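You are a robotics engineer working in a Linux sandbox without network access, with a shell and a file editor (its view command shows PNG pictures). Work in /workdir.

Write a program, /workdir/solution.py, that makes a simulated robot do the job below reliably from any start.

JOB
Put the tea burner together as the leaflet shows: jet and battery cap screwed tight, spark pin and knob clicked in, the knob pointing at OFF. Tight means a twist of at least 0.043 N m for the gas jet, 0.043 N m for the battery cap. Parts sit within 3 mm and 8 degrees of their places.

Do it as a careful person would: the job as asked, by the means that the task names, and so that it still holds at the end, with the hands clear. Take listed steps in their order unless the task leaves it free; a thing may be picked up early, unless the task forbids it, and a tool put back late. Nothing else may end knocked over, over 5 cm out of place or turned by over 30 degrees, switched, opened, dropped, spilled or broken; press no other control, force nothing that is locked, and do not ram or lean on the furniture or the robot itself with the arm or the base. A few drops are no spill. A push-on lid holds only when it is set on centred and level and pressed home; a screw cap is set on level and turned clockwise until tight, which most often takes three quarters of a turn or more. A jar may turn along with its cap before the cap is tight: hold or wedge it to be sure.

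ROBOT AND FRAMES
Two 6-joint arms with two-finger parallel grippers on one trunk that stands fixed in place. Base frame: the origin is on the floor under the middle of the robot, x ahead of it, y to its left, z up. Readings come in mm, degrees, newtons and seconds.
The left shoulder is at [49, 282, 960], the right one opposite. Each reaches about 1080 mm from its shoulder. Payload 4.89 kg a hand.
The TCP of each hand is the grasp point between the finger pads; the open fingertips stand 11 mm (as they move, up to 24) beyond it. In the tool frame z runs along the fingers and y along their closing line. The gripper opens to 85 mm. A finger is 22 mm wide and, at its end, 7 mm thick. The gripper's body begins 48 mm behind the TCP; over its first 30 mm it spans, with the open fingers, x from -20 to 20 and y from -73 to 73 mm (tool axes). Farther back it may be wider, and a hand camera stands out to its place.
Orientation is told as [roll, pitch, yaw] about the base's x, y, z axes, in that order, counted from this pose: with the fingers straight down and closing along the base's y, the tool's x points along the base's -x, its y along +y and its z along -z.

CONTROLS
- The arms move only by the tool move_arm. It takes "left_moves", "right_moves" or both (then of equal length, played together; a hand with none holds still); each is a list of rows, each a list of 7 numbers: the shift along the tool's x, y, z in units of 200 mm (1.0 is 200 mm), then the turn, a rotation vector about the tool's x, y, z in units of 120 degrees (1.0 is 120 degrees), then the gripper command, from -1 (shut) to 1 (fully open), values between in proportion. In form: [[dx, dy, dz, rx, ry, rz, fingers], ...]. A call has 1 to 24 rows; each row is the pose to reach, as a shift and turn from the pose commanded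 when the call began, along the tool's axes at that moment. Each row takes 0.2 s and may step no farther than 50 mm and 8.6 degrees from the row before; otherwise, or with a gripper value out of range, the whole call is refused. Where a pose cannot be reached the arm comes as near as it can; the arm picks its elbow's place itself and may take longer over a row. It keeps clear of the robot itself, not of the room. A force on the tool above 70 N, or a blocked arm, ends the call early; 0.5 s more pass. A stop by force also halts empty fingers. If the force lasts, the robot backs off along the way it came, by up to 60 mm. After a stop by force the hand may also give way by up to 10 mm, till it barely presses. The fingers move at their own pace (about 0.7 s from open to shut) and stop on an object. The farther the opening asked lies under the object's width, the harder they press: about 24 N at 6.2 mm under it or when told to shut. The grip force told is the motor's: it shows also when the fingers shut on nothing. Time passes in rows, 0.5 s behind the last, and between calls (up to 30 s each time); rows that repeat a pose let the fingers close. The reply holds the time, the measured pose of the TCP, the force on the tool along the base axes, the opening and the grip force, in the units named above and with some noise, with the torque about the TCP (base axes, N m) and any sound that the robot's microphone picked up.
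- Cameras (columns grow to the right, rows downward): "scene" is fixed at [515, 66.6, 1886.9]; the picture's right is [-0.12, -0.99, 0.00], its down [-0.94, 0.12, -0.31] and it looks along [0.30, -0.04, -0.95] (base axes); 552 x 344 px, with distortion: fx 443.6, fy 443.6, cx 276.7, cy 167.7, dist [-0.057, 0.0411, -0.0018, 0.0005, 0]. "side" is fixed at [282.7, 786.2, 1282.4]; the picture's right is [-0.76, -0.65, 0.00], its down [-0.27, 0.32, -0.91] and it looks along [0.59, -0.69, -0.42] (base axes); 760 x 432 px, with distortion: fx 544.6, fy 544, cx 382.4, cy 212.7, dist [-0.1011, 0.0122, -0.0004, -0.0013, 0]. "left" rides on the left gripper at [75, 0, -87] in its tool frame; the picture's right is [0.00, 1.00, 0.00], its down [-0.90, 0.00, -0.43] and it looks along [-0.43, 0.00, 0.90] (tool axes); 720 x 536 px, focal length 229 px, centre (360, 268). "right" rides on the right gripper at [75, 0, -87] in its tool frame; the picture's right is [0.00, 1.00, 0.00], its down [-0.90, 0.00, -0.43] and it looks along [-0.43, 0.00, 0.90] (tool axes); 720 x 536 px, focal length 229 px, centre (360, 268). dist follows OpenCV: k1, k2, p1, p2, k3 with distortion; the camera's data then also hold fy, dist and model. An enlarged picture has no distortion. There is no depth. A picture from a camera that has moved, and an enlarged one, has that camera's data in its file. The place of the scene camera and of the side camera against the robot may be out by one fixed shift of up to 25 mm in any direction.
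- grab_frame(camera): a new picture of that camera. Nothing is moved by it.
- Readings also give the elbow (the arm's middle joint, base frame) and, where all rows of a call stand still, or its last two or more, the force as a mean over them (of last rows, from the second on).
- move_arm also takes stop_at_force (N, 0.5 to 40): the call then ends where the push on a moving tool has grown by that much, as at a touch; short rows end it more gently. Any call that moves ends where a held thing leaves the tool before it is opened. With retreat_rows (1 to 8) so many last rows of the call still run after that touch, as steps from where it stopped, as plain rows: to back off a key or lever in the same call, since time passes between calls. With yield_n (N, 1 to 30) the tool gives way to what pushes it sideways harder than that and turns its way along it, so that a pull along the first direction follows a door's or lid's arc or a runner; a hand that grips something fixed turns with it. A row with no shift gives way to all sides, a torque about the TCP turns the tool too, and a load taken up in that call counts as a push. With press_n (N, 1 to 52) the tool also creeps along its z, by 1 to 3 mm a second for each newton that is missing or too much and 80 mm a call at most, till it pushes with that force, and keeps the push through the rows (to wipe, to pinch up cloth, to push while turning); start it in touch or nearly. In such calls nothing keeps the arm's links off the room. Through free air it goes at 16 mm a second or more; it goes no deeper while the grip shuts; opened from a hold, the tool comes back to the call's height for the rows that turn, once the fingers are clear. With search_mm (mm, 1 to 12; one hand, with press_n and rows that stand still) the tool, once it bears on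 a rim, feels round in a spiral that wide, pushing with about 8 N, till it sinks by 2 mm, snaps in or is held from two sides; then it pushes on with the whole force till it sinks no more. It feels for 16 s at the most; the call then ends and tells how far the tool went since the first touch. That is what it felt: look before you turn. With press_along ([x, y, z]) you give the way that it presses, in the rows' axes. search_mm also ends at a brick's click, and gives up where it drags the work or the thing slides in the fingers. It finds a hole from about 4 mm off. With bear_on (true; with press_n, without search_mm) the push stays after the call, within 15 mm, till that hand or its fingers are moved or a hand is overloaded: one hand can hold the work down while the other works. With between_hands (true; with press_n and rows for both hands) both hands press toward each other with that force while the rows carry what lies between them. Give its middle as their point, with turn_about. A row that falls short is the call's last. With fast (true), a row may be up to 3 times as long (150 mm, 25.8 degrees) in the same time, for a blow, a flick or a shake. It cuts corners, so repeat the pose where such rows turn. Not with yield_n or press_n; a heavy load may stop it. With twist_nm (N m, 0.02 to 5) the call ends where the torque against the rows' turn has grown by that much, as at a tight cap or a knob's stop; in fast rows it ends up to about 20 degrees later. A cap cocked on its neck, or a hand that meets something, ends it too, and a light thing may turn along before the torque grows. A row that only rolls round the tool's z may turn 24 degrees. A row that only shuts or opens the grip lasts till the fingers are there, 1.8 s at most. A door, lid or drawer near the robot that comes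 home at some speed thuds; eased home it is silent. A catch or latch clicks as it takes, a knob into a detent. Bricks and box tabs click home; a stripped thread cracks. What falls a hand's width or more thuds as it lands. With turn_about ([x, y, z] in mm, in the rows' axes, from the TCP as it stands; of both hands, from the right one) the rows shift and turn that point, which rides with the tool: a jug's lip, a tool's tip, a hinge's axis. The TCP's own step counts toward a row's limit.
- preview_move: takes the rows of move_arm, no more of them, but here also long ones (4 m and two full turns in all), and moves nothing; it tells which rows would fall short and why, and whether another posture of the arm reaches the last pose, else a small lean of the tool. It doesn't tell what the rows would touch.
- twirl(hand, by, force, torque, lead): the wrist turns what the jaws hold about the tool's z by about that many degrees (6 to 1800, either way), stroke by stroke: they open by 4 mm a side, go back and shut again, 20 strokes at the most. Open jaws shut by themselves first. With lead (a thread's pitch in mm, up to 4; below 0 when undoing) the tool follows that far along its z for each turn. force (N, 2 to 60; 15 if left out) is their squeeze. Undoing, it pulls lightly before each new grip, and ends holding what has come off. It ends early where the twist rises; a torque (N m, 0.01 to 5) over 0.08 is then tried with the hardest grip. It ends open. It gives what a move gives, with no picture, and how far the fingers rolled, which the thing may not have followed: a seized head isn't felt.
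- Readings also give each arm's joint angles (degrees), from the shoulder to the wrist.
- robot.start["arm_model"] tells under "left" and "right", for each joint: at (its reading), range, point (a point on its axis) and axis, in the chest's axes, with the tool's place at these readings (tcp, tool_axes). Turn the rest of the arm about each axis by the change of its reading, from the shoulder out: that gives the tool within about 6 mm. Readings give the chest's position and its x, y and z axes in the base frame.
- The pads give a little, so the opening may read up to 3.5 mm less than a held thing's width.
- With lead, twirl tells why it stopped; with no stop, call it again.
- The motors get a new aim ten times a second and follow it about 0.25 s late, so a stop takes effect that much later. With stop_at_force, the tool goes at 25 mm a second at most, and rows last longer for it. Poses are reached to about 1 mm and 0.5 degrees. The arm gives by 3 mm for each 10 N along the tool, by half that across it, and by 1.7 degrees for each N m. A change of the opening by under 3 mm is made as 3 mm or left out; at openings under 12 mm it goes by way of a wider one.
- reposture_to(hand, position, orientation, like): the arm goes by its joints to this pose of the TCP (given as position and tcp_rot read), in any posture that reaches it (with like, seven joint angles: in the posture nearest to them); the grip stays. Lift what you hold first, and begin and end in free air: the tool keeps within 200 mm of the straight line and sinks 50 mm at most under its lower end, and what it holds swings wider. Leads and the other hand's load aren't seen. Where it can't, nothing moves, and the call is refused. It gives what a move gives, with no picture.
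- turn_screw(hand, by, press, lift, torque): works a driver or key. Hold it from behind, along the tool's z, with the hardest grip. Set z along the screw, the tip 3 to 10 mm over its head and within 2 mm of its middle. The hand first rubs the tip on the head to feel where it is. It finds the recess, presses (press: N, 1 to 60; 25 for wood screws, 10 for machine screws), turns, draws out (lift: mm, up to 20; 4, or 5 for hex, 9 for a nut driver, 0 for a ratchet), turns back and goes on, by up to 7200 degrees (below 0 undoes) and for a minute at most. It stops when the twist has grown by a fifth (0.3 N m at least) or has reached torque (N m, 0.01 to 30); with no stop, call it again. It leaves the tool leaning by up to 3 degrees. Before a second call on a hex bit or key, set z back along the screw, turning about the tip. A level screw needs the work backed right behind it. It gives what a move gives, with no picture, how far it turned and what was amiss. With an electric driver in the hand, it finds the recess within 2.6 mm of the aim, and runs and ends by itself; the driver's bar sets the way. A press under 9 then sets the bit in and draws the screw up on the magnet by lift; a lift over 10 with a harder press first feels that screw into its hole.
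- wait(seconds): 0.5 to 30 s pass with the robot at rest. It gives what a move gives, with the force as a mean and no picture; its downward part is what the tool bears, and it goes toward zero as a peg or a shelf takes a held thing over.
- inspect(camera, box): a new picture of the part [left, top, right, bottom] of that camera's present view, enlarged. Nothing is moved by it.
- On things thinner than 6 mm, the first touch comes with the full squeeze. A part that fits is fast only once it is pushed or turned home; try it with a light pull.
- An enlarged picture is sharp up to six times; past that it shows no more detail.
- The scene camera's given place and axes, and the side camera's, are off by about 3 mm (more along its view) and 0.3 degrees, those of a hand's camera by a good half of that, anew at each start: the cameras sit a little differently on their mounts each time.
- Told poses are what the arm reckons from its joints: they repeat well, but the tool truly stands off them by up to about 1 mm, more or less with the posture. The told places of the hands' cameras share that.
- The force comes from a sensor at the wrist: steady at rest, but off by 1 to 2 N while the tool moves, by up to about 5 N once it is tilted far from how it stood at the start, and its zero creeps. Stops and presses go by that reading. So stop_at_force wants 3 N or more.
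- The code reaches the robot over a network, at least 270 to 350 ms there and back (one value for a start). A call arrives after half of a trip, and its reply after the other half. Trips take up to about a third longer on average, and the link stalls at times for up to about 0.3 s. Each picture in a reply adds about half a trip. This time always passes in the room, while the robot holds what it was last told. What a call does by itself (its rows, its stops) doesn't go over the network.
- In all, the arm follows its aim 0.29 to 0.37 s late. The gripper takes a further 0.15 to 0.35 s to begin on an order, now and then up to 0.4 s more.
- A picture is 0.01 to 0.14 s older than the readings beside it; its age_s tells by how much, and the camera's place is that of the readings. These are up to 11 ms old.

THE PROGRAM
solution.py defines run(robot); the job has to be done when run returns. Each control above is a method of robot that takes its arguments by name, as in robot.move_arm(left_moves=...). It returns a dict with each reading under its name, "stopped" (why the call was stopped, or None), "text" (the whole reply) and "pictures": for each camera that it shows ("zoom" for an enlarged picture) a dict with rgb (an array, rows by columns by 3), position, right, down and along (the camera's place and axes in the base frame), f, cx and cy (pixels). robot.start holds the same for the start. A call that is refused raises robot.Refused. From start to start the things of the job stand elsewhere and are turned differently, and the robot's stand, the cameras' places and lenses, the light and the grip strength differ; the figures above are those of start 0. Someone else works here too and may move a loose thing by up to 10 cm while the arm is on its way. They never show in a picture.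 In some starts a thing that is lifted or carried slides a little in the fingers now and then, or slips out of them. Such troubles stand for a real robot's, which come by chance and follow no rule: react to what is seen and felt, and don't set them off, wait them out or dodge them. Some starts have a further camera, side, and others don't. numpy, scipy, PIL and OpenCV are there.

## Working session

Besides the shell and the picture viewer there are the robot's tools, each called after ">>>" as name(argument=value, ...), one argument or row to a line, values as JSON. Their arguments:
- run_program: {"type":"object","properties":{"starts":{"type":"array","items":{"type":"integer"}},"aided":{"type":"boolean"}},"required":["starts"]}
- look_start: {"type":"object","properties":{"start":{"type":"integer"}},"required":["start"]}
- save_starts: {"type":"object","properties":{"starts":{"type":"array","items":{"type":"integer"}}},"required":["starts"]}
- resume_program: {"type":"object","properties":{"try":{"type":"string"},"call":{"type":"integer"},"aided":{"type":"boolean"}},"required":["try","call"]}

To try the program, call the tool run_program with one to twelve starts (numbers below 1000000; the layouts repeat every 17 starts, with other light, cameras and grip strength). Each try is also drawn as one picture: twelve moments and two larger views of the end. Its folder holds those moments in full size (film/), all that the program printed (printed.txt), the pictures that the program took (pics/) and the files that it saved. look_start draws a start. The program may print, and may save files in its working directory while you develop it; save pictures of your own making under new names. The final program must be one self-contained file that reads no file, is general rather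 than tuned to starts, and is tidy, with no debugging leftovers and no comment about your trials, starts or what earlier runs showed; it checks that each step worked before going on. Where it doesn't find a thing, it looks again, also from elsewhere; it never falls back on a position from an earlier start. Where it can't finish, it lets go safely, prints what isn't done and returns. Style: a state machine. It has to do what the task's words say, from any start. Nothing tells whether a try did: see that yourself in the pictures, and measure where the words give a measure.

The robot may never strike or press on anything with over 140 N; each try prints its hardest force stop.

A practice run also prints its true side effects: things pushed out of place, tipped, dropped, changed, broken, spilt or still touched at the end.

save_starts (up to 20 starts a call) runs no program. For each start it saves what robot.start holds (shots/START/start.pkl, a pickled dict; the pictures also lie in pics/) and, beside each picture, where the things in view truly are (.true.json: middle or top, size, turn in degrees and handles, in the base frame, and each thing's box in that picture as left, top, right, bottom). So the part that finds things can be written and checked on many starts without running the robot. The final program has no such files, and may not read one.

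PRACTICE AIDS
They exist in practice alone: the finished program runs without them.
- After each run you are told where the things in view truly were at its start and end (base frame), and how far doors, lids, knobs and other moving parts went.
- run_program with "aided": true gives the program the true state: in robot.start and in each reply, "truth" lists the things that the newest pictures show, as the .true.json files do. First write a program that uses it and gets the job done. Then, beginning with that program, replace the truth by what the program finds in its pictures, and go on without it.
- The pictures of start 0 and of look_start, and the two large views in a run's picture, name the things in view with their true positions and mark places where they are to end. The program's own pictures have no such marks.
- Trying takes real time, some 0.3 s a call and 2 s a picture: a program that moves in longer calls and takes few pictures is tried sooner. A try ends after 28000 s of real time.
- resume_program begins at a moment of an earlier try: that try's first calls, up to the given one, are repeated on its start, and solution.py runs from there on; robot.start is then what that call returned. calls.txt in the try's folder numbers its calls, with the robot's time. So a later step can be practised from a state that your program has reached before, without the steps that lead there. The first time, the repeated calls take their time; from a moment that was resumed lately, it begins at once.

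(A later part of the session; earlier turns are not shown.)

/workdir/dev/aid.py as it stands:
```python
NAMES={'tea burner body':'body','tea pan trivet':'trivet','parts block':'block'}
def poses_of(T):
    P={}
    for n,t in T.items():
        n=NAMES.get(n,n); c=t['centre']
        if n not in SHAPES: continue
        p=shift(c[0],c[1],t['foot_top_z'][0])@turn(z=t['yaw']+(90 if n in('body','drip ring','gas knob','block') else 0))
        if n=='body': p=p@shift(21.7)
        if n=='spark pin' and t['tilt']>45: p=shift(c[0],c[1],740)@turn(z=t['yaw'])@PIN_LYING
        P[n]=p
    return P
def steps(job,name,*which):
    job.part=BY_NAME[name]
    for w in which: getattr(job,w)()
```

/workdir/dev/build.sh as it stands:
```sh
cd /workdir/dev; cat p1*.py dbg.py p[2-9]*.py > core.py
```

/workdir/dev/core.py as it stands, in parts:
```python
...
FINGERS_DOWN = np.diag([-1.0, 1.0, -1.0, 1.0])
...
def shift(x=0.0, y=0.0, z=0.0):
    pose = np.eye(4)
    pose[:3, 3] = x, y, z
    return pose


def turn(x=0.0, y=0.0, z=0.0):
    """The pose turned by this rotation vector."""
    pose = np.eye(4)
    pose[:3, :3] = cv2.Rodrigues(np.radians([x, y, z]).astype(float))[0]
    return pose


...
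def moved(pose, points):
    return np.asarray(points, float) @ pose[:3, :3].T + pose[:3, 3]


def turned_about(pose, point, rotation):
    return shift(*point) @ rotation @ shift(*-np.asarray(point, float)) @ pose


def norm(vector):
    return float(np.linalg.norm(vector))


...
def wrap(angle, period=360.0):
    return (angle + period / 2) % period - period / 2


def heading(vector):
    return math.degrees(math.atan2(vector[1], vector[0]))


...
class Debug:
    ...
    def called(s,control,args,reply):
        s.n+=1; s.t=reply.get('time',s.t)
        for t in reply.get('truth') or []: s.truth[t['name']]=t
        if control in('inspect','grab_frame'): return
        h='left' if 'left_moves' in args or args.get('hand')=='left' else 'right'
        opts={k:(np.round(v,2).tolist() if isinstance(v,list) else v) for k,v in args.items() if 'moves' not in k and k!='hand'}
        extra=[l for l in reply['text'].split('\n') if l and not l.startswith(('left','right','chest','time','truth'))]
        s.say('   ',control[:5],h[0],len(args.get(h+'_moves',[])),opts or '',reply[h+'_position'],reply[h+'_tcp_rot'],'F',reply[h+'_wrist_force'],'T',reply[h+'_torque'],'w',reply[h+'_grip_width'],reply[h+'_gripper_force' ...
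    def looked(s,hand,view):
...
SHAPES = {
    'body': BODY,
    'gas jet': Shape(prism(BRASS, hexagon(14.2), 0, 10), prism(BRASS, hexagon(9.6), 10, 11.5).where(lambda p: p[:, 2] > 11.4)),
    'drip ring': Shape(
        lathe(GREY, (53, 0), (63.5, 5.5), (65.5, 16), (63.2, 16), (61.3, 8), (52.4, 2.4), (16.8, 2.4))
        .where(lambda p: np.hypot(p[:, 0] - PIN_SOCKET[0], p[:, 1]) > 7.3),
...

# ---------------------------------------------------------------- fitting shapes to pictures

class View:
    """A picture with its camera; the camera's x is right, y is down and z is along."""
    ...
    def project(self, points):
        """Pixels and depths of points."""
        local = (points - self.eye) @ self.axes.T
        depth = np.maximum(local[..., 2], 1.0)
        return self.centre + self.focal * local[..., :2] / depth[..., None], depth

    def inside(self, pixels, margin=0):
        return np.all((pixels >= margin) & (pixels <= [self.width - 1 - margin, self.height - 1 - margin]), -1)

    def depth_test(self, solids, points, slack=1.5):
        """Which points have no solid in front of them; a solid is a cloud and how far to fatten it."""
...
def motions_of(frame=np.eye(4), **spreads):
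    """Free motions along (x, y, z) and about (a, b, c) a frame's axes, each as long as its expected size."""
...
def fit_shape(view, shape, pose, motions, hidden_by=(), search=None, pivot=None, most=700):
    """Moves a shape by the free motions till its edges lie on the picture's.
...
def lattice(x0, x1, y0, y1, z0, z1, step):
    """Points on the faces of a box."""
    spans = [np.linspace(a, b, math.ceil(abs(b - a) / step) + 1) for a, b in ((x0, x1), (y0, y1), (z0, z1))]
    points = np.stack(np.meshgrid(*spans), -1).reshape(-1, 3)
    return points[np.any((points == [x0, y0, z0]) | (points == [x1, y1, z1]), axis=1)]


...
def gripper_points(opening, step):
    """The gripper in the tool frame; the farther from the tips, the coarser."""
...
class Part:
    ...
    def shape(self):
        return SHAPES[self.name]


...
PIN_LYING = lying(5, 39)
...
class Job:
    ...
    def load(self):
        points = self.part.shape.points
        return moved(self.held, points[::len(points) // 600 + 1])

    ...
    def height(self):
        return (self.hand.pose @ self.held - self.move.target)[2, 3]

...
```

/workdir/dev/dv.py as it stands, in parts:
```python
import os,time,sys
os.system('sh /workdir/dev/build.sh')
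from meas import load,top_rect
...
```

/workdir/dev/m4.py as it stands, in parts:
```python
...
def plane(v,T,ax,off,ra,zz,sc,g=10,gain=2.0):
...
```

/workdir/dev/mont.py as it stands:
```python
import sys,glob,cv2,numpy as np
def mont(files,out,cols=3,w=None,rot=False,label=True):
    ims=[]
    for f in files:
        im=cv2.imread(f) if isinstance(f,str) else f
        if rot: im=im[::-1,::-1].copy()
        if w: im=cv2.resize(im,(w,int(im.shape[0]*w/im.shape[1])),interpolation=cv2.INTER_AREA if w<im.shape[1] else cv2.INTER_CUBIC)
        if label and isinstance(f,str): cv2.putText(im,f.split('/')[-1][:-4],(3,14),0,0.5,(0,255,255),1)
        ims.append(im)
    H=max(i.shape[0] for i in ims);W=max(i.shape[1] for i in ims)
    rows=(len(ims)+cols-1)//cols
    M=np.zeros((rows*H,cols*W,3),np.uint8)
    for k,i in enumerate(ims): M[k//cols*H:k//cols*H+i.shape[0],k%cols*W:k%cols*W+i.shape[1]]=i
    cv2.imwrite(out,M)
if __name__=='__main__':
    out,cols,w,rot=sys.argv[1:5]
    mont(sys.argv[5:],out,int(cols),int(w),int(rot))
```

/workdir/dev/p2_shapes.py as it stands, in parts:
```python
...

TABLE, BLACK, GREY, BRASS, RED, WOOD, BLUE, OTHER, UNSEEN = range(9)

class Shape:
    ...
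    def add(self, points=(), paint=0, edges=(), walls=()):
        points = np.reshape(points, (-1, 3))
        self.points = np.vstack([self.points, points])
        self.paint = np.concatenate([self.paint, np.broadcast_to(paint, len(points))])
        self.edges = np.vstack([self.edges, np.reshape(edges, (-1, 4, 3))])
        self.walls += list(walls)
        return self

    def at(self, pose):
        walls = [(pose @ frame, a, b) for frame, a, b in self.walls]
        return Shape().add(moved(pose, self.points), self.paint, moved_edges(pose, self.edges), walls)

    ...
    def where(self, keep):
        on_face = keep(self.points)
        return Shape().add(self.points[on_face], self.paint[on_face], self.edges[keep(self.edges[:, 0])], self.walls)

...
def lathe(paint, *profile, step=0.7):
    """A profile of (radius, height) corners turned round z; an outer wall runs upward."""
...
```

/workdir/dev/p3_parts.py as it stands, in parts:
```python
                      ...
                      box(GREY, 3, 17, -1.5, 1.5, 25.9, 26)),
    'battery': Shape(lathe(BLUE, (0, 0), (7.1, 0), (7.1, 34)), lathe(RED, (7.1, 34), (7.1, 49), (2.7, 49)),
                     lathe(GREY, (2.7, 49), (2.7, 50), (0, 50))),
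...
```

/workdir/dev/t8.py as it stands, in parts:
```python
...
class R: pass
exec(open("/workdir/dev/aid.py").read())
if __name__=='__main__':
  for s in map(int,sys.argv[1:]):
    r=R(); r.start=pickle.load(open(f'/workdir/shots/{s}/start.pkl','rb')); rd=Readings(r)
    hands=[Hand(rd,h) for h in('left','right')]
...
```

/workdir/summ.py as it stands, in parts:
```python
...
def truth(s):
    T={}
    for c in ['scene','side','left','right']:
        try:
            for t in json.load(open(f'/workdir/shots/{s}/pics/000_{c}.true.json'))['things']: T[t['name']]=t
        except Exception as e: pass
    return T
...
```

View /tmp/m.png

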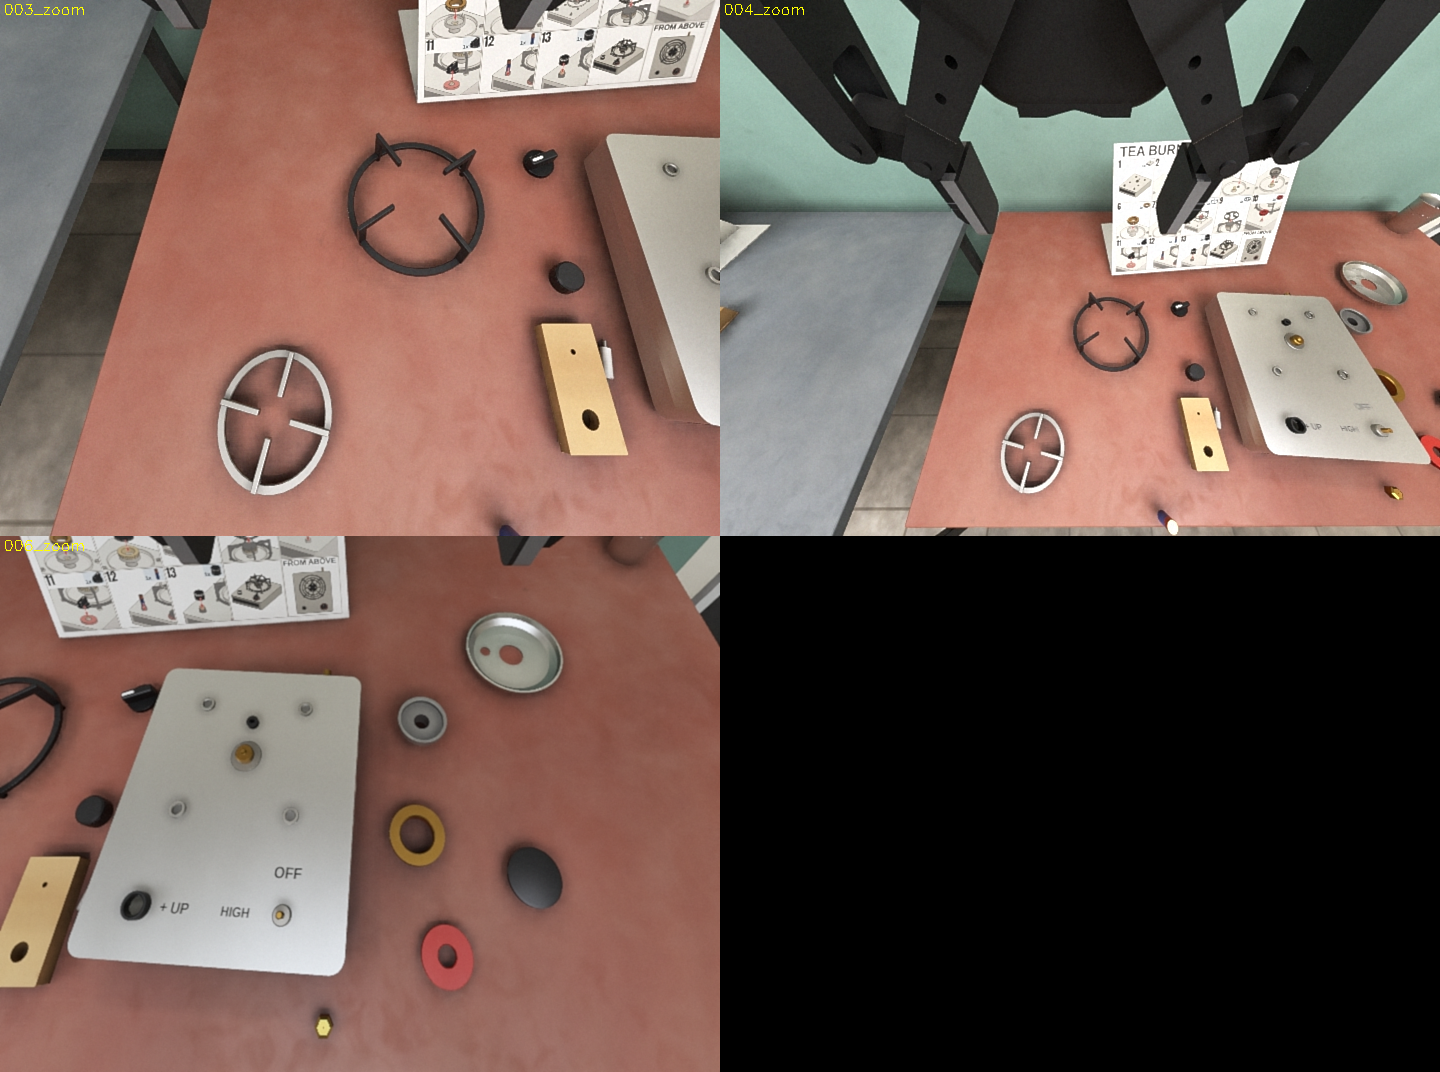

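```bash
cd /workdir/dev; cat dv.py | head -40; cat > c1.py <<'E'
from dv import *
import pickle,sys,glob,collections
sys.path.insert(0,'/workdir'); from summ import truth
exec(open("/workdir/dev/aid.py").read())
import matplotlib; matplotlib.use('Agg'); import matplotlib.pyplot as plt
D=collections.defaultdict(list)
for s in range(35):
    st=pickle.load(open(f'/workdir/shots/{s}/start.pkl','rb')); T={}
    for k in (s%17,s%17+17): T.update(truth(k))
    P=poses_of(T)
    for h in('left','right'):
        v=View(st['pictures'][h]); im=cv2.GaussianBlur(v.rgb.astype(np.float32),(0,0),0.6)
        tool=shift(*st[h+'_position'])@FINGERS_DOWN
        v.blockers=moved(tool,gripper_points(85,1.2))
        g=np.stack(np.meshgrid(np.arange(610,1100,8),np.arange(-500,450,8),[740]),-1).reshape(-1,3).astype(float)
        cl=[moved(p,SHAPES[n].points) for n,p in P.items()]
        bl=np.zeros(im.shape[:2],np.uint8); px=v.project(v.blockers)[0]; px=px[v.inside(px)].astype(int); bl[px[:,1],px[:,0]]=1; bl=cv2.dilate(bl,np.ones((25,25),np.uint8))
        def col(pts):
            px=v.project(pts)[0]; px=np.rint(px[v.inside(px,2)]).astype(int); px=px[bl[px[:,1],px[:,0]]==0]; return im[px[:,1],px[:,0]]
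        tc=col(g[v.depth_test([(c,3) for c in cl],g)])
        if len(tc)<100: continue
        ref=np.median(tc,0); D['ref'].append(ref); D['table'].append((np.log(tc+8)-np.log(ref+8))[::5])
        for n,p in P.items():
            if n=='spark pin': continue
            sh=SHAPES[n]; pts=moved(p,sh.points); ok=v.depth_test([(c,0) for c in cl],pts)
            for pa in set(sh.paint):
                c=col(pts[ok&(sh.paint==pa)])
                if len(c)>20 and (n not in('body','gas knob') or pa==np.bincount(sh.paint).argmax()): D[n+str(pa)].append((np.log(c+8)-np.log(ref+8))[np.random.randint(0,len(c),60)])
print(np.round(D.pop('ref')[:70:3]))
f,ax=plt.subplots(4,8,figsize=(20,11)); ax=ax.ravel(); tb=np.vstack(D['table'])[::10]
for k,(n,v) in enumerate(D.items()):
    v=np.vstack(v); v=v[np.random.randint(0,len(v),2000)]
    for d,c in((tb,'r'),(v,'b')):
        ax[2*k].plot(d[:,0]-d[:,1],d[:,1]-d[:,2],c+'.',ms=1); ax[2*k+1].plot(d[:,0]-d[:,1],d[:,0],c+'.',ms=1)
    ax[2*k].set_title(n+' rg/gb'); ax[2*k].axis([-0.9,0.8,-0.9,1.3]); ax[2*k+1].axis([-0.9,0.8,-2,0.8]); ax[2*k+1].set_title('rg/r')
plt.tight_layout(); plt.savefig('/tmp/c.png',dpi=80)
E
python c1.py
```

```text
import os,time,sys
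os.system('sh /workdir/dev/build.sh')
from meas import load,top_rect
from mont import mont
from core import *
def overlay(view,items,crop=None,out=640,gain=1.3):
    P=np.vstack([moved(p,s.edges[:,0]) for s,p in items]); uv=view.project(P)[0]; uv=uv[view.inside(uv)]
    if crop is None:
        lo,hi=uv.min(0),uv.max(0); c=(lo+hi)/2; r=(hi-lo).max()/2*1.15+4
    else: c,r=np.array(crop[:2]),crop[2]
    k=out/2/r
    M=np.array([[-k,0,out/2+k*c[0]],[0,-k,out/2+k*c[1]]])
    im=cv2.warpAffine(np.clip(view.rgb[...,::-1]*gain,0,255).astype(np.uint8),M,(out,out),flags=cv2.INTER_CUBIC)
    for s,p in items:
        e=view.visible_edges(s,p,[moved(q,x.points) for x,q in items if x is not s])[:,0]
        for u in view.project(e)[0]@M[:,:2].T+M[:,2]:
            cv2.circle(im,(int(u[0]*16),int(u[1]*16)),12,(0,255,0),-1,cv2.LINE_AA,4)
    return im
def pstr(p): return '[%.1f %.1f %.1f] yaw %.1f tilt %.1f'%(*p[:3,3],heading(p[:3,0]),tilt_of(p))

def bundle(views,make,x0,pose_of=None,sig=None,iters=(0.8,0.6,0.4,0.3,0.25,0.2,0.2),hidden=()):
    """fit the parameters of make(x)->Shape in world to several views"""
    from scipy.spatial import cKDTree
    x=np.array(x0,float); I=np.eye(4); sig=np.ones(len(x))*1.5 if sig is None else np.array(sig,float)
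    for soft in iters:
        S=make(x); Sd=[make(x+0.05*np.eye(len(x))[k]) for k in range(len(x))]
        A=np.diag(1/sig**2); b=(np.array(x0)-x)/sig**2; sc=[]
        for v in views:
            E=v.visible_edges(S,I,hidden)
            if len(E)<8: continue
            es=EdgeScan(v,E,np.zeros(3),motions_of(x=1,y=1,z=1),2.0)
            G=[]
            for D in Sd:
                F=D.outline(v.eye); j=cKDTree(F[:,0]).query(E[:,0])[1]
                d=F[j,0]-E[:,0]; d-=F[j,1]*((d*F[j,1]).sum(1,keepdims=True))
                n=np.linalg.norm(d,axis=1); d[n>0.15]=0
                d[n<0.002]=0
                G.append((es.gain*d).sum(1)/0.05)
            G=np.stack(G,1)
            w,t,f=es.pull(np.zeros(3),soft); w=w*0.2Traceback (most recent call last):
  File "/workdir/dev/c1.py", line 5, in <module>
    import matplotlib; matplotlib.use('Agg'); import matplotlib.pyplot as plt
    ^^^^^^^^^^^^^^^^^
ModuleNotFoundError: No module named 'matplotlib'
```

View /tmp/c.png

```text
The path /tmp/c.png does not exist. Please provide a valid path.
```

```bash
cd /workdir/dev; python - <<'E'
s=open('c1.py').read()
s=s.replace("import matplotlib; matplotlib.use('Agg'); import matplotlib.pyplot as plt\n","")
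s=s[:s.index("f,ax=plt")]+'''
tb=np.vstack(D['table'])[::10]; tiles=[]
for k,(n,v) in enumerate(D.items()):
    v=np.vstack(v); v=v[np.random.randint(0,len(v),2500)]
    for j,(lo,hi) in enumerate(((-0.9,1.3),(-2,0.8))):
        t=np.full((220,190,3),255,np.uint8)
        X=lambda x:((x+0.9)/1.7*190).astype(int).clip(0,189); Y=lambda y:((hi-y)/(hi-lo)*220).astype(int).clip(0,219)
        for g in np.arange(-2,1.6,0.5): t[:,X(np.array(g))]=200 if g else 100; t[Y(np.array(g))]=200 if g else 100
        for d,c in((tb,(0,0,255)),(v,(255,0,0))): t[Y(d[:,1]-d[:,2] if j==0 else d[:,0]),X(d[:,0]-d[:,1])]=c
        cv2.putText(t,n+(' gb','  r')[j],(3,14),0,0.45,(0,0,0)); tiles.append(t)
while len(tiles)%8: tiles.append(tiles[0]*0)
cv2.imwrite('/tmp/c.png',np.vstack([np.hstack(tiles[k:k+8]) for k in range(0,len(tiles),8)]))
'''
open('c1.py','w').write(s)
E
python c1.py
```

```text
[[142.  92.  79.]
 [150.  98.  80.]
 [196. 127. 107.]
 [142.  90.  71.]
 [135.  86.  67.]
 [175. 117. 103.]
 [167. 101.  78.]
 [164. 101.  82.]
 [175. 122. 108.]
 [128.  77.  60.]
 [178. 120.  99.]
 [161.  98.  76.]
 [154.  92.  68.]
 [123.  74.  59.]
 [163. 105.  84.]
 [159. 106.  88.]
 [151.  98.  82.]
 [146.  99.  85.]
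 [132.  87.  74.]
 [152.  98.  81.]
 [149.  93.  79.]
 [155.  95.  74.]
 [160. 108.  89.]
 [122.  76.  61.]]
```

View /tmp/c.png

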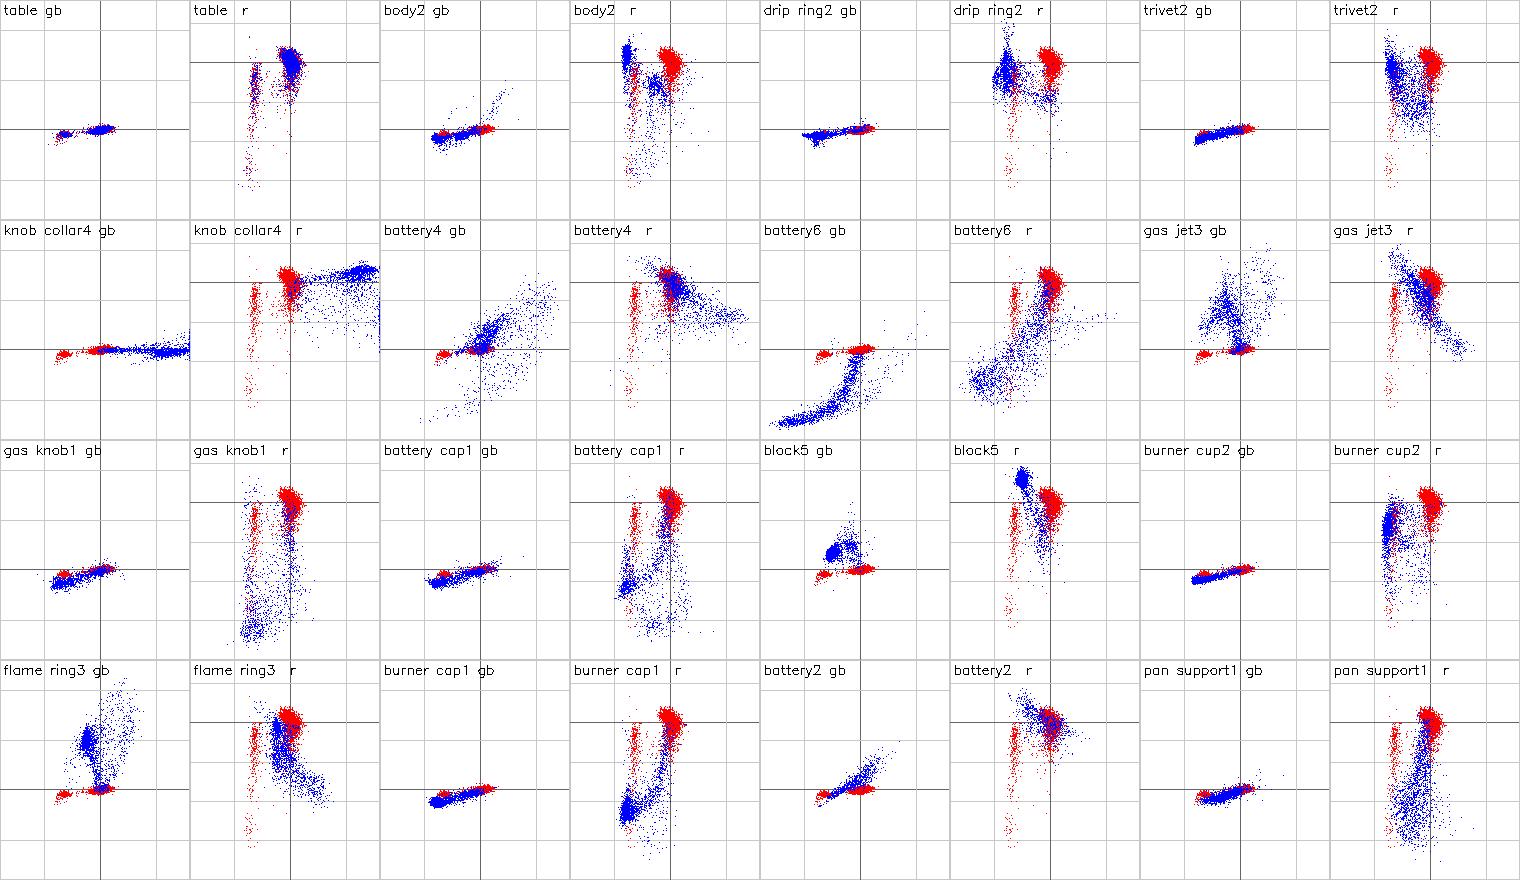

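```bash
cd /workdir/dev; python - <<'E'
import re
s=open('p2_shapes.py').read()
s=s.replace("TABLE, BLACK, GREY, BRASS, RED, WOOD, BLUE, OTHER, UNSEEN = range(9)","TABLE, BLACK, GREY, YELLOW, RED, BLUE = range(6)")
open('p2_shapes.py','w').write(s)
s=open('p3_parts.py').read()
s=s.replace('BRASS','YELLOW').replace('WOOD','YELLOW').replace("lathe(RED, (7.1, 34)","lathe(YELLOW, (7.1, 34)")
open('p3_parts.py','w').write(s)
E
cat > p7_survey.py <<'E'
# ---------------------------------------------------------------- finding things on the table

def ramp(value, none, full):
    return np.clip((value - none) / (full - none), 0, 1)


def paint_maps(view, table):
    """For each paint, how much each pixel looks like it; colours are judged against the table's."""
    tone = np.log(cv2.GaussianBlur(view.rgb.astype(np.float32), (0, 0), 0.6) + 8)
    pixels = view.project(lattice(620, 1100, -500, 500, table, table, 10))[0]
    columns, rows = pixels[view.inside(pixels)].astype(int).T
    light, green, blue = np.moveaxis(tone - np.median(tone[rows, columns], 0), 2, 0)
    red = light - green
    yellow = green - blue - 0.2 * red
    return {
        TABLE: ramp(np.abs(red), 0.26, 0.14) * ramp(np.abs(yellow), 0.16, 0.08) * ramp(light, -1.2, -0.8),
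        BLACK: ramp(light, -0.45, -0.8) * ramp(np.abs(yellow), 0.3, 0.2),
        GREY: ramp(red, -0.15, -0.3) * ramp(np.abs(yellow), 0.25, 0.12) * ramp(light, -1.1, -0.7),
        YELLOW: ramp(yellow, 0.1, 0.22),
        RED: ramp(red, 0.18, 0.35) * ramp(yellow, 0.2, 0.05),
        BLUE: ramp(yellow, -0.12, -0.3) * ramp(red, 0.2, 0.0)}


class Chart:
    """A picture of the table laid out on the floor plan, without what has been accounted for."""

    CELL, CORNER, SIZE, BORDER = 2.0, np.array([540.0, -720.0]), (350, 700), 95

    def __init__(self, view, table):
        self.view, self.table = view, table
        self.paints = paint_maps(view, table)
        self.open = np.ones((view.height, view.width), np.float32)
        self.layers = {}
        self.cover(view.blockers, 9)

    def cover(self, cloud, margin=2):
        """Takes a thing's picture out of the search."""
        pixels, depth = self.view.project(cloud)
        columns, rows = np.rint(pixels[self.view.inside(pixels) & (depth > 1)]).astype(int).T
        mask = np.ones_like(self.open)
        mask[rows, columns] = 0
        self.open = self.open * cv2.erode(mask, np.ones((2 * margin - 1,) * 2, np.uint8))
        self.layers = {}

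    def layer(self, paint, height):
        """The paint (or, for None, what is in sight at all) along the rays through a level plane."""
        if (paint, height) not in self.layers:
            corners = np.array([[0, 0], [0, 1], [1, 0], [1, 1]], np.float32) * 50 + 150
            places = np.column_stack([self.CORNER + (corners - self.BORDER) * self.CELL, np.full(4, self.table + height)])
            local = (places - self.view.eye) @ self.view.axes.T
            pixels = self.view.centre + self.view.focal * local[:, :2] / local[:, 2:]
            warp = cv2.getPerspectiveTransform(corners[:, ::-1].copy(), pixels.astype(np.float32))
            picture = self.open if paint is None else self.paints[paint] * self.open
            size = [int(n) for n in np.add(self.SIZE, 2 * self.BORDER)[::-1]]
            self.layers[paint, height] = cv2.warpPerspective(picture, warp, size, flags=cv2.INTER_LINEAR | cv2.WARP_INVERSE_MAP)
        return self.layers[paint, height]

    def window(self, layer, offset=(0, 0)):
        i, j = np.rint(np.divide(offset, self.CELL)).astype(int) + self.BORDER
        return layer[i:i + self.SIZE[0], j:j + self.SIZE[1]]

    def match(self, stencil, yaw):
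        """For each cell, how well the stencil's paints lie there with bare table round them."""
        inner, paints, outer, top = stencil
        painted = sum(self.window(self.layer(paint, 3 * round(z / 3)), (x, y))
                      for (x, y, z), paint in zip(moved(turn(z=yaw), inner), paints))
        bare, seen = (np.maximum(self.layer(paint, 0), self.layer(paint, top)) for paint in (TABLE, None))
        offsets = moved(turn(z=yaw), outer)[:, :2]
        bare, seen = (sum(self.window(layer, offset) for offset in offsets) for layer in (bare, seen))
        return painted / len(inner) * (bare / (seen + 1)) ** 2

    def likeness(self, shape, pose, hidden_by):
        """How far a shape's paints are borne out where it should be in sight, and how much of it that is."""
        points = moved(pose, shape.points)
        facing = self.view.depth_test([(points, 0)], points)
        seen = facing & self.view.depth_test([(self.view.blockers, 2)] + [(cloud, 0) for cloud in hidden_by], points)
        columns, rows = np.rint(self.view.project(points[seen])[0]).astype(int).T
        borne = sum(self.paints[paint][rows, columns][shape.paint[seen] == paint].sum() for paint in set(shape.paint))
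        return float(borne / (0.7 * seen.sum() + 0.3 * max(facing.sum(), 0.3 * len(points))))


def stencil_of(shape):
    """Points inside a resting shape with their paints, points round it, and its height."""
    cell, margin = Chart.CELL, 6
    corner = shape.points[:, :2].min(0) - margin * cell
    cells = tuple(np.rint((shape.points[:, :2] - corner) / cell).astype(int).T)
    size = np.max(cells, 1) + margin + 1
    main = np.bincount(shape.paint).argmax()
    low, high = np.full(size, np.inf), np.full(size, -np.inf)
    np.minimum.at(low, cells, np.where(shape.paint == main, shape.points[:, 2], 1e3))
    np.maximum.at(high, cells, np.where(shape.paint == main, shape.points[:, 2], -1e3))
    solid = np.isfinite(low).astype(np.uint8)
    depth, gap = (cv2.distanceTransform(mask, cv2.DIST_L2, 3) for mask in (solid, 1 - solid))
    inner, outer = np.argwhere((depth > 1.2) & (high >= low)), np.argwhere((gap > 1.2) & (gap < 3.2))
    inner, outer = (found[np.random.default_rng(0).permutation(len(found))[:count]] for found, count in ((inner, 70), (outer, 50)))
    heights = (0.25 * low[tuple(inner.T)] + 0.75 * high[tuple(inner.T)])
    return (np.column_stack([corner + inner * cell, heights]), [main] * len(inner),
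            np.column_stack([corner + outer * cell, np.zeros(len(outer))]), round(high.max()))


def spot(charts, shape, rest, yaws, count):
    """The likeliest poses for a shape that rests on the table."""
    stencil = stencil_of(shape.at(rest))
    scores = np.array([np.max([chart.match(stencil, yaw) for chart in charts], 0) for yaw in yaws])
    poses = []
    while len(poses) < count and scores.max() > 0.15:
        k, i, j = np.unravel_index(scores.argmax(), scores.shape)
        poses.append((float(scores.max()), shift(*Chart.CORNER + Chart.CELL * np.array([i, j]), charts[0].table) @ turn(z=yaws[k]) @ rest))
        scores[:, max(i - 12, 0):i + 13, max(j - 12, 0):j + 13] = 0
    return poses
E
cat > s1.py <<'E'
from dv import *
import pickle,sys,glob
exec(open("/workdir/dev/aid.py").read())
def load_survey(d):
    S=pickle.load(open(d+'/survey.pkl','rb')); V=[]
    for r in S['views']:
        v=View(r['picture'],r['camera']); v.blockers=moved(r['tool'],gripper_points(round(r['opening']),1.2)); V.append(v)
    return V,poses_of(S['truth'])
ORDER=[('body',range(0,180,10)),('block',range(0,180,15)),('pan support',range(0,90,8)),('drip ring',[0]),('trivet',range(0,90,10)),('burner cup',[0]),('flame ring',[0]),('burner cap',[0]),('knob collar',[0]),('gas knob',range(0,180,30)),('battery cap',[0]),('battery',[0]),('gas jet',[0]),('spark pin',range(0,180,15))]
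if __name__=='__main__':
  for d in sys.argv[1:]:
    V,P=load_survey(d); t=time.time(); charts=[Chart(v,740) for v in V[::2]]; print(d); cl=[]
    for n,yaws in ORDER:
        c=spot(charts,SHAPES[n],PIN_LYING if n=='spark pin' else np.eye(4),list(yaws),3)
        mid=lambda p:moved(p,SHAPES[n].points.mean(0))[:2]
        print(' %-12s'%n,' | '.join('%.2f d=%.0f L=%.2f'%(s,norm(mid(p)-mid(P[n])) if n in P else -1,max(ch.likeness(SHAPES[n],p,cl) for ch in charts)) for s,p in c),'%.1fs'%(time.time()-t))
        if n in P:
            cl.append(moved(P[n],SHAPES[n].points))
            for ch in charts: ch.cover(cl[-1])
E
python s1.py ../runs/012_start10[2-5]
```

```text
../runs/012_start102Traceback (most recent call last):
  File "/workdir/dev/s1.py", line 14, in <module>
    c=spot(charts,SHAPES[n],PIN_LYING if n=='spark pin' else np.eye(4),list(yaws),3)
  File "/workdir/dev/core.py", line 964, in spot
    scores = np.array([np.max([chart.match(stencil, yaw) for chart in charts], 0) for yaw in yaws])
                               ~~~~~~~~~~~^^^^^^^^^^^^^^
  File "/workdir/dev/core.py", line 929, in match
    bare, seen = (sum(self.window(layer, offset) for offset in offsets) for layer in (bare, seen))
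    ^^^^^^^^^^
  File "/workdir/dev/core.py", line 929, in <genexpr>
    bare, seen = (sum(self.window(layer, offset) for offset in offsets) for layer in (bare, seen))
                  ~~~^^^^^^^^^^^^^^^^^^^^^^^^^^^^^^^^^^^^^^^^^^^^^^^^^^
ValueError: operands could not be broadcast together with shapes (350,700) (0,700) 
```

```bash
cd /workdir/dev; sed -i 's/(350, 700), 95/(350, 700), 110/' p7_survey.py; python s1.py ../runs/012_start10[2-5]
```

```text
../runs/012_start102
 body         0.82 d=13 L=0.81 | 0.64 d=37 L=0.75 | 0.55 d=28 L=0.79 0.8s
 block        0.65 d=2 L=0.88 | 0.48 d=388 L=0.39 | 0.47 d=406 L=0.42 1.2s
 pan support  0.94 d=3 L=0.90 | 0.32 d=30 L=0.23 | 0.32 d=24 L=0.28 1.8s
 drip ring    0.91 d=3 L=0.91 | 0.32 d=82 L=0.29 | 0.29 d=772 L=0.18 2.1s
 trivet       0.86 d=3 L=0.59 | 0.32 d=361 L=0.33 | 0.31 d=355 L=0.33 2.5s
 burner cup   0.72 d=3 L=0.81 | 0.46 d=28 L=0.35 | 0.36 d=373 L=0.62 2.8s
 flame ring   0.95 d=4 L=0.98 | 0.26 d=40 L=0.52 | 0.26 d=39 L=0.37 3.0s
 burner cap   0.88 d=2 L=0.74 | 0.73 d=418 L=0.62 | 0.50 d=489 L=0.36 3.3s
 knob collar  0.85 d=3 L=0.77 | 0.26 d=29 L=0.27 | 0.25 d=32 L=0.23 3.6s
 gas knob     0.88 d=3 L=0.66 | 0.87 d=78 L=0.82 | 0.40 d=88 L=0.34 4.0s
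 battery cap  0.96 d=3 L=0.87 | 0.43 d=27 L=0.79 | 0.43 d=803 L=0.48 4.2s
 battery      0.56 d=4 L=0.49 4.4s
 gas jet      0.96 d=3 L=0.81 | 0.29 d=344 L=0.14 | 0.23 d=74 L=0.33 4.6s
 spark pin    0.87 d=1 L=0.67 | 0.54 d=403 L=0.78 | 0.49 d=400 L=0.57 5.1s
../runs/012_start103
 body         0.73 d=2 L=0.92 | 0.58 d=37 L=0.70 | 0.57 d=32 L=0.78 0.7s
 block        0.59 d=-1 L=0.95 | 0.43 d=-1 L=0.35 | 0.41 d=-1 L=0.33 1.1s
 pan support  0.94 d=3 L=0.84 | 0.40 d=137 L=0.27 | 0.35 d=114 L=0.23 1.6s
 drip ring    0.92 d=2 L=0.89 | 0.35 d=873 L=0.18 | 0.35 d=77 L=0.31 1.9s
 trivet       0.85 d=1 L=0.68 | 0.32 d=420 L=0.42 | 0.30 d=441 L=0.34 2.3s
 burner cup   0.71 d=1 L=0.83 | 0.33 d=188 L=0.29 | 0.33 d=459 L=0.65 2.6s
 flame ring   0.94 d=1 L=0.93 | 0.25 d=43 L=0.19 | 0.24 d=43 L=0.21 2.8s
 burner cap   0.78 d=1 L=0.69 | 0.61 d=502 L=0.46 | 0.51 d=478 L=0.39 3.1s
 knob collar  0.95 d=1 L=0.84 | 0.27 d=29 L=0.28 | 0.27 d=30 L=0.27 3.3s
 gas knob     0.88 d=140 L=0.66 | 0.83 d=6 L=0.67 | 0.52 d=73 L=0.29 3.7s
 battery cap  0.96 d=4 L=0.82 | 0.49 d=821 L=0.21 | 0.40 d=77 L=0.27 4.0s
 battery      0.51 d=2 L=0.22 4.1s
 gas jet      0.96 d=1 L=0.72 | 0.48 d=348 L=0.36 | 0.35 d=331 L=0.81 4.3s
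 spark pin    0.54 d=347 L=0.63 | 0.54 d=523 L=1.00 | 0.53 d=2 L=0.67 4.8s
../runs/012_start104
 body         0.81 d=9 L=0.84 | 0.55 d=39 L=0.84 | 0.54 d=34 L=0.93 0.7s
 block        0.82 d=1 L=0.90 | 0.49 d=381 L=0.47 | 0.47 d=31 L=0.63 1.2s
 pan support  0.87 d=2 L=0.78 | 0.30 d=24 L=0.25 | 0.29 d=26 L=0.20 1.8s
 drip ring    0.92 d=3 L=0.90 | 0.35 d=783 L=0.22 | 0.34 d=75 L=0.30 2.1s
 trivet       0.86 d=1 L=0.62 | 0.31 d=397 L=0.37 | 0.29 d=439 L=0.42 2.5s
 burner cup   0.70 d=4 L=0.84 | 0.41 d=30 L=0.48 | 0.39 d=236 L=0.41 2.8s
 flame ring   0.95 d=5 L=0.84 | 0.25 d=44 L=0.20 | 0.25 d=47 L=0.22 3.1s
 burner cap   0.64 d=3 L=0.57 | 0.60 d=560 L=0.43 | 0.46 d=586 L=0.31 3.3s
 knob collar  0.96 d=7 L=0.92 | 0.28 d=26 L=0.33 | 0.28 d=31 L=0.32 3.6s
 gas knob     0.91 d=4 L=0.75 | 0.80 d=81 L=0.57 | 0.35 d=426 L=0.21 3.9s
 battery cap  0.96 d=1 L=0.91 | 0.48 d=482 L=0.28 | 0.47 d=431 L=0.27 4.2s
 battery      0.69 d=1 L=0.70 4.3s
 gas jet      0.96 d=4 L=0.72 | 0.48 d=342 L=0.35 4.5s
 spark pin    0.91 d=1 L=0.81 | 0.53 d=425 L=0.55 | 0.51 d=501 L=0.64 5.0s
../runs/012_start105
 body         0.96 d=6 L=0.87 | 0.68 d=42 L=0.72 | 0.65 d=24 L=0.76 0.7s
 block        0.77 d=1 L=0.93 | 0.44 d=602 L=0.34 | 0.42 d=591 L=0.33 1.2s
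 pan support  0.93 d=2 L=0.87 | 0.32 d=27 L=0.27 | 0.31 d=123 L=0.22 1.7s
 drip ring    0.92 d=3 L=0.93 | 0.32 d=80 L=0.30 | 0.31 d=365 L=0.29 2.0s
 trivet       0.82 d=0 L=0.57 | 0.29 d=682 L=0.37 | 0.29 d=398 L=0.25 2.4s
 burner cup   0.74 d=1 L=0.89 | 0.35 d=505 L=0.72 | 0.34 d=87 L=0.31 2.7s
 flame ring   0.94 d=3 L=0.91 | 0.24 d=44 L=0.19 | 0.24 d=42 L=0.19 2.9s
 burner cap   0.86 d=3 L=0.75 | 0.57 d=455 L=0.44 | 0.45 d=460 L=0.30 3.2s
 knob collar  0.96 d=1 L=0.95 | 0.29 d=29 L=0.33 | 0.29 d=30 L=0.28 3.4s
 gas knob     0.84 d=2 L=0.76 | 0.78 d=93 L=0.58 | 0.36 d=576 L=0.28 3.8s
 battery cap  0.96 d=1 L=0.90 | 0.48 d=548 L=0.31 | 0.48 d=464 L=0.31 4.0s
 battery      0.41 d=2 L=0.31 4.2s
 gas jet      0.96 d=2 L=0.77 | 0.24 d=345 L=0.15 | 0.20 d=337 L=0.17 4.4s
 spark pin    0.92 d=2 L=0.66 | 0.55 d=413 L=0.65 | 0.47 d=664 L=0.67 4.9s
```

```bash
cd /workdir/dev; python - <<'E'
s=open('p7_survey.py').read()
a=s.index("    def match(self"); b=s.index("    def likeness")
s=s[:a]+'''    def match(self, stencil, yaw):
        """For each cell, how well the stencil's paint lies there with bare table on all sides."""
        inner, paint, sides, top = stencil
        score = sum(self.window(self.layer(paint, 3 * round(z / 3)), (x, y)) for x, y, z in moved(turn(z=yaw), inner))
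        bare, seen = (np.maximum(self.layer(kind, 0), self.layer(kind, top)) for kind in (TABLE, None))
        for side in sides:
            offsets = moved(turn(z=yaw), side)[:, :2]
            score *= (1 + sum(self.window(bare, at) for at in offsets)) / (1 + sum(self.window(seen, at) for at in offsets))
        return score / len(inner)

'''+s[b:]
a=s.index("    inner, outer = (found[")
b=s.index("def spot(")
s=s[:a]+'''    inner, outer = (np.random.default_rng(0).permutation(found)[:count] for found, count in ((inner, 70), (outer, 56)))
    heights = 0.25 * low[tuple(inner.T)] + 0.75 * high[tuple(inner.T)]
    outer = outer[np.argsort((np.arctan2(*((outer - size / 2) / size).T) + np.pi / 4) % (2 * np.pi))]
    sides = np.array_split(np.pad(corner + outer * cell, ((0, 0), (0, 1))), 4)
    return np.column_stack([corner + inner * cell, heights]), main, sides, round(high.max())


'''+s[b:]
open('p7_survey.py','w').write(s)
E
cat > s2.py <<'E'
from s1 import *
ORDER=[('body',range(0,180,10),(0,180)),('block',range(0,180,15),(0,180)),('pan support',range(0,90,8),(0,)),('drip ring',[0],range(0,360,20)),('trivet',range(0,90,10),(0,)),('burner cup',[0],(0,)),('flame ring',[0],(0,)),('battery cap',[0],(0,)),('burner cap',[0],(0,)),('knob collar',[0],(0,)),('gas knob',range(0,180,30),(0,180)),('battery',[0],(0,)),('gas jet',[0],(0,30)),('spark pin',range(0,180,15),(0,180))]
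for d in sys.argv[1:]:
    V,P=load_survey(d); t=time.time(); charts=[Chart(v,740) for v in V[::2]]; print(d); cl=[]
    for n,yaws,alike in ORDER:
        sh=SHAPES[n]; out=[]; best=None
        for s,p in spot(charts,sh,PIN_LYING if n=='spark pin' else np.eye(4),list(yaws),2):
            L=[ch.likeness(sh,p,cl) for ch in charts]; v=charts[int(np.argmax(L))].view
            pts=moved(p,sh.points); mid=(pts.min(0)+pts.max(0))/2
            R=[fit_shape(v,sh,turned_about(p,mid,turn(z=a)),motions_of(x=6,y=6,c=12),cl,3) for a in alike]
            R.sort(key=lambda r:-r[1]); q=R[0][0]
            m=lambda p:moved(p,sh.points.mean(0))[:2]
            out.append('%.2f L%.2f E%s d=%.0f yaw %.0f'%(s,max(L),'/'.join('%.2f'%r[1] for r in R[:4]),norm(m(q)-m(P[n])) if n in P else -1,wrap(heading(q[:3,0])-heading(P[n][:3,0])) if n in P and n!='spark pin' else heading(q[:3,2])))
            if best is None or s+R[0][1]>best[0]: best=s+R[0][1],q
        print(' %-12s'%n,' | '.join(out),'%.1fs'%(time.time()-t))
        cl.append(moved(best[1],sh.points))
        for ch in charts: ch.cover(cl[-1])
E
python s2.py ../runs/012_start10[3-6]
```

```text
../runs/012_start103
 body         0.58 L0.92 E0.48/0.30 d=1 yaw -0 | 0.48 L0.69 E0.22/0.18 d=330 yaw 98 1.1s
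 block        0.42 L0.34 E0.09/0.08 d=-1 yaw 0 | 0.36 L0.95 E0.56/0.48 d=-1 yaw 0 1.9s
 pan support  0.98 L0.84 E0.57 d=2 yaw -90 | 0.40 L0.26 E0.09 d=139 yaw -130 2.6s
 drip ring    0.93 L0.89 E0.50/0.47/0.46/0.46 d=2 yaw 0 | 0.36 L0.18 E0.11/0.11/0.10/0.10 d=864 yaw 159 8.1s
 trivet       0.87 L0.68 E0.47 d=1 yaw 0 | 0.26 L0.31 E0.07 d=400 yaw -16 8.9s
 burner cup   0.60 L0.83 E0.55 d=2 yaw 68 | 0.28 L0.29 E0.24 d=188 yaw 68 9.4s
 flame ring   0.95 L0.93 E0.65 d=1 yaw 90 | 0.22 L0.21 E0.06 d=48 yaw 90 9.9s
 battery cap  1.00 L0.82 E0.63 d=1 yaw 97 | 0.85 L0.85 E0.26 d=139 yaw 97 10.4s
 burner cap   0.81 L0.69 E0.52 d=1 yaw 45 | 0.63 L0.46 E0.37 d=500 yaw 45 10.9s
 knob collar  0.99 L0.84 E0.54 d=0 yaw -54 | 0.23 L0.25 E0.07 d=32 yaw -54 11.4s
 gas knob     0.87 L0.67 E0.40/0.35 d=2 yaw 27 | 0.50 L0.30 E0.14/0.13 d=49 yaw 64 12.4s
 battery      0.56 L0.22 E0.91 d=1 yaw 143 12.7s
 gas jet      1.00 L0.72 E0.59/0.49 d=1 yaw -61 | 0.62 L0.38 E0.34/0.30 d=344 yaw -23 13.5s
 spark pin    0.87 L0.65 E0.00/0.00 d=2 yaw 0 | 0.34 L0.63 E0.20/0.15 d=349 yaw 169 14.3s
../runs/012_start104
 body         0.68 L0.84 E0.59/0.38 d=1 yaw 0 | 0.39 L0.69 E0.21/0.14 d=348 yaw 3 1.2s
 block        0.76 L0.90 E0.71/0.55 d=1 yaw 0 | 0.50 L0.43 E0.26/0.23 d=372 yaw -170 2.0s
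 pan support  0.90 L0.78 E0.65 d=1 yaw -180 | 0.31 L0.25 E0.14 d=18 yaw -100 2.8s
 drip ring    0.92 L0.90 E0.56/0.53/0.52/0.52 d=4 yaw -0 | 0.36 L0.22 E0.12/0.12/0.12/0.12 d=781 yaw -65 8.1s
 trivet       0.89 L0.62 E0.45 d=1 yaw -180 | 0.26 L0.35 E0.11 d=397 yaw -132 8.8s
 burner cup   0.60 L0.84 E0.60 d=5 yaw 32 | 0.33 L0.41 E0.27 d=233 yaw 32 9.2s
 flame ring   0.97 L0.84 E0.72 d=4 yaw 128 | 0.24 L0.22 E0.08 d=50 yaw 128 9.7s
 battery cap  1.00 L0.91 E0.58 d=1 yaw -108 | 0.83 L0.88 E0.36 d=77 yaw -108 10.1s
 burner cap   0.66 L0.57 E0.76 d=4 yaw -66 | 0.62 L0.43 E0.21 d=563 yaw -66 10.6s
 knob collar  0.99 L0.92 E0.65 d=6 yaw -45 | 0.23 L0.32 E0.09 d=30 yaw -45 11.0s
 gas knob     0.95 L0.75 E0.32/0.32 d=3 yaw 69 | 0.40 L0.20 E0.19/0.18 d=429 yaw -5 11.9s
 battery      0.63 L0.61 E0.62 d=1 yaw 176 12.2s
 gas jet      1.00 L0.72 E0.71/0.65 d=4 yaw 2 | 0.63 L0.39 E0.51/0.48 d=339 yaw -6 12.9s
 spark pin    1.00 L0.66 E0.70/0.66 d=1 yaw 139 | 0.33 L0.48 E0.20/0.16 d=427 yaw -177 13.9s
../runs/012_start105
 body         1.00 L0.87 E0.59/0.37 d=1 yaw 0 | 0.54 L0.72 E0.18/0.11 d=32 yaw 90 1.1s
 block        0.63 L0.93 E0.79/0.63 d=1 yaw 0 | 0.41 L0.33 E0.11/0.09 d=595 yaw -172 1.9s
 pan support  0.96 L0.87 E0.60 d=1 yaw 90 | 0.33 L0.27 E0.14 d=24 yaw 160 2.6s
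 drip ring    0.93 L0.93 E0.63/0.60/0.59/0.59 d=1 yaw -0 | 0.31 L0.29 E0.03/0.02/0.02/0.02 d=363 yaw 138 7.9s
 trivet       0.81 L0.57 E0.52 d=1 yaw -180 | 0.26 L0.38 E0.09 d=425 yaw -158 8.6s
 burner cup   0.65 L0.89 E0.58 d=1 yaw 82 | 0.29 L0.31 E0.27 d=85 yaw 82 9.1s
 flame ring   0.97 L0.91 E0.71 d=1 yaw 15 | 0.22 L0.19 E0.06 d=46 yaw 15 9.6s
 battery cap  0.99 L0.90 E0.58 d=0 yaw -16 | 0.84 L0.90 E0.36 d=94 yaw -16 10.1s
 burner cap   0.90 L0.75 E0.64 d=1 yaw 94 | 0.59 L0.44 E0.22 d=452 yaw 94 10.5s
 knob collar  1.00 L0.95 E0.72 d=1 yaw 38 | 0.23 L0.27 E0.08 d=33 yaw 38 11.0s
 gas knob     0.87 L0.76 E0.46/0.43 d=0 yaw -136 | 0.38 L0.34 E0.12/0.09 d=585 yaw -39 11.9s
 battery      0.39 L0.47 E0.57 d=2 yaw -14 12.2s
 gas jet      1.00 L0.77 E0.65/0.64 d=1 yaw -59 | 0.26 L0.16 E0.28/0.00 d=339 yaw 8 12.9s
 spark pin    0.96 L0.65 E0.78/0.71 d=1 yaw 174 | 0.35 L0.64 E0.21/0.20 d=416 yaw -7 13.9s
../runs/012_start106
 body         0.92 L0.85 E0.55/0.33 d=1 yaw -0 | 0.67 L0.85 E0.24/0.24 d=13 yaw -1 1.1s
 block        0.53 L0.83 E0.59/0.50 d=2 yaw -1 | 0.40 L0.33 E0.10/0.09 d=503 yaw -153 2.0s
 pan support  0.96 L0.82 E0.55 d=2 yaw 0 | 0.36 L0.19 E0.07 d=126 yaw 20 2.7s
 drip ring    0.93 L0.89 E0.58/0.54/0.54/0.53 d=2 yaw 0 | 0.32 L0.36 E0.03/0.03/0.03/0.03 d=579 yaw 1 8.1s
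 trivet       0.89 L0.64 E0.57 d=2 yaw -90 | 0.27 L0.34 E0.10 d=402 yaw -111 8.8s
 burner cup   0.60 L0.78 E0.64 d=1 yaw -106 | 0.27 L0.37 E0.07 d=453 yaw -106 9.3s
 flame ring   0.96 L0.99 E0.72 d=1 yaw -17 | 0.21 L0.18 E0.06 d=47 yaw -17 9.8s
 battery cap  1.00 L0.86 E0.63 d=1 yaw -8 | 0.80 L0.87 E0.31 d=136 yaw -8 10.3s
 burner cap   0.96 L0.84 E0.69 d=1 yaw 88 | 0.62 L0.50 E0.26 d=469 yaw 88 10.8s
 knob collar  1.00 L0.91 E0.64 d=2 yaw -141 | 0.22 L0.29 E0.07 d=31 yaw -141 11.3s
 gas knob     0.96 L0.75 E0.47/0.36 d=0 yaw 14 | 0.52 L0.34 E0.19/0.13 d=20 yaw 98 12.3s
 battery      0.66 L0.65 E0.48 d=1 yaw -66 12.6s
 gas jet      1.00 L0.88 E0.58/0.54 d=1 yaw 122 | 0.32 L0.25 E0.45/0.44 d=260 yaw 158 13.4s
 spark pin    0.93 L0.57 E0.70/0.67 d=2 yaw -25 | 0.34 L0.67 E0.24/0.19 d=333 yaw 164 14.4s
```

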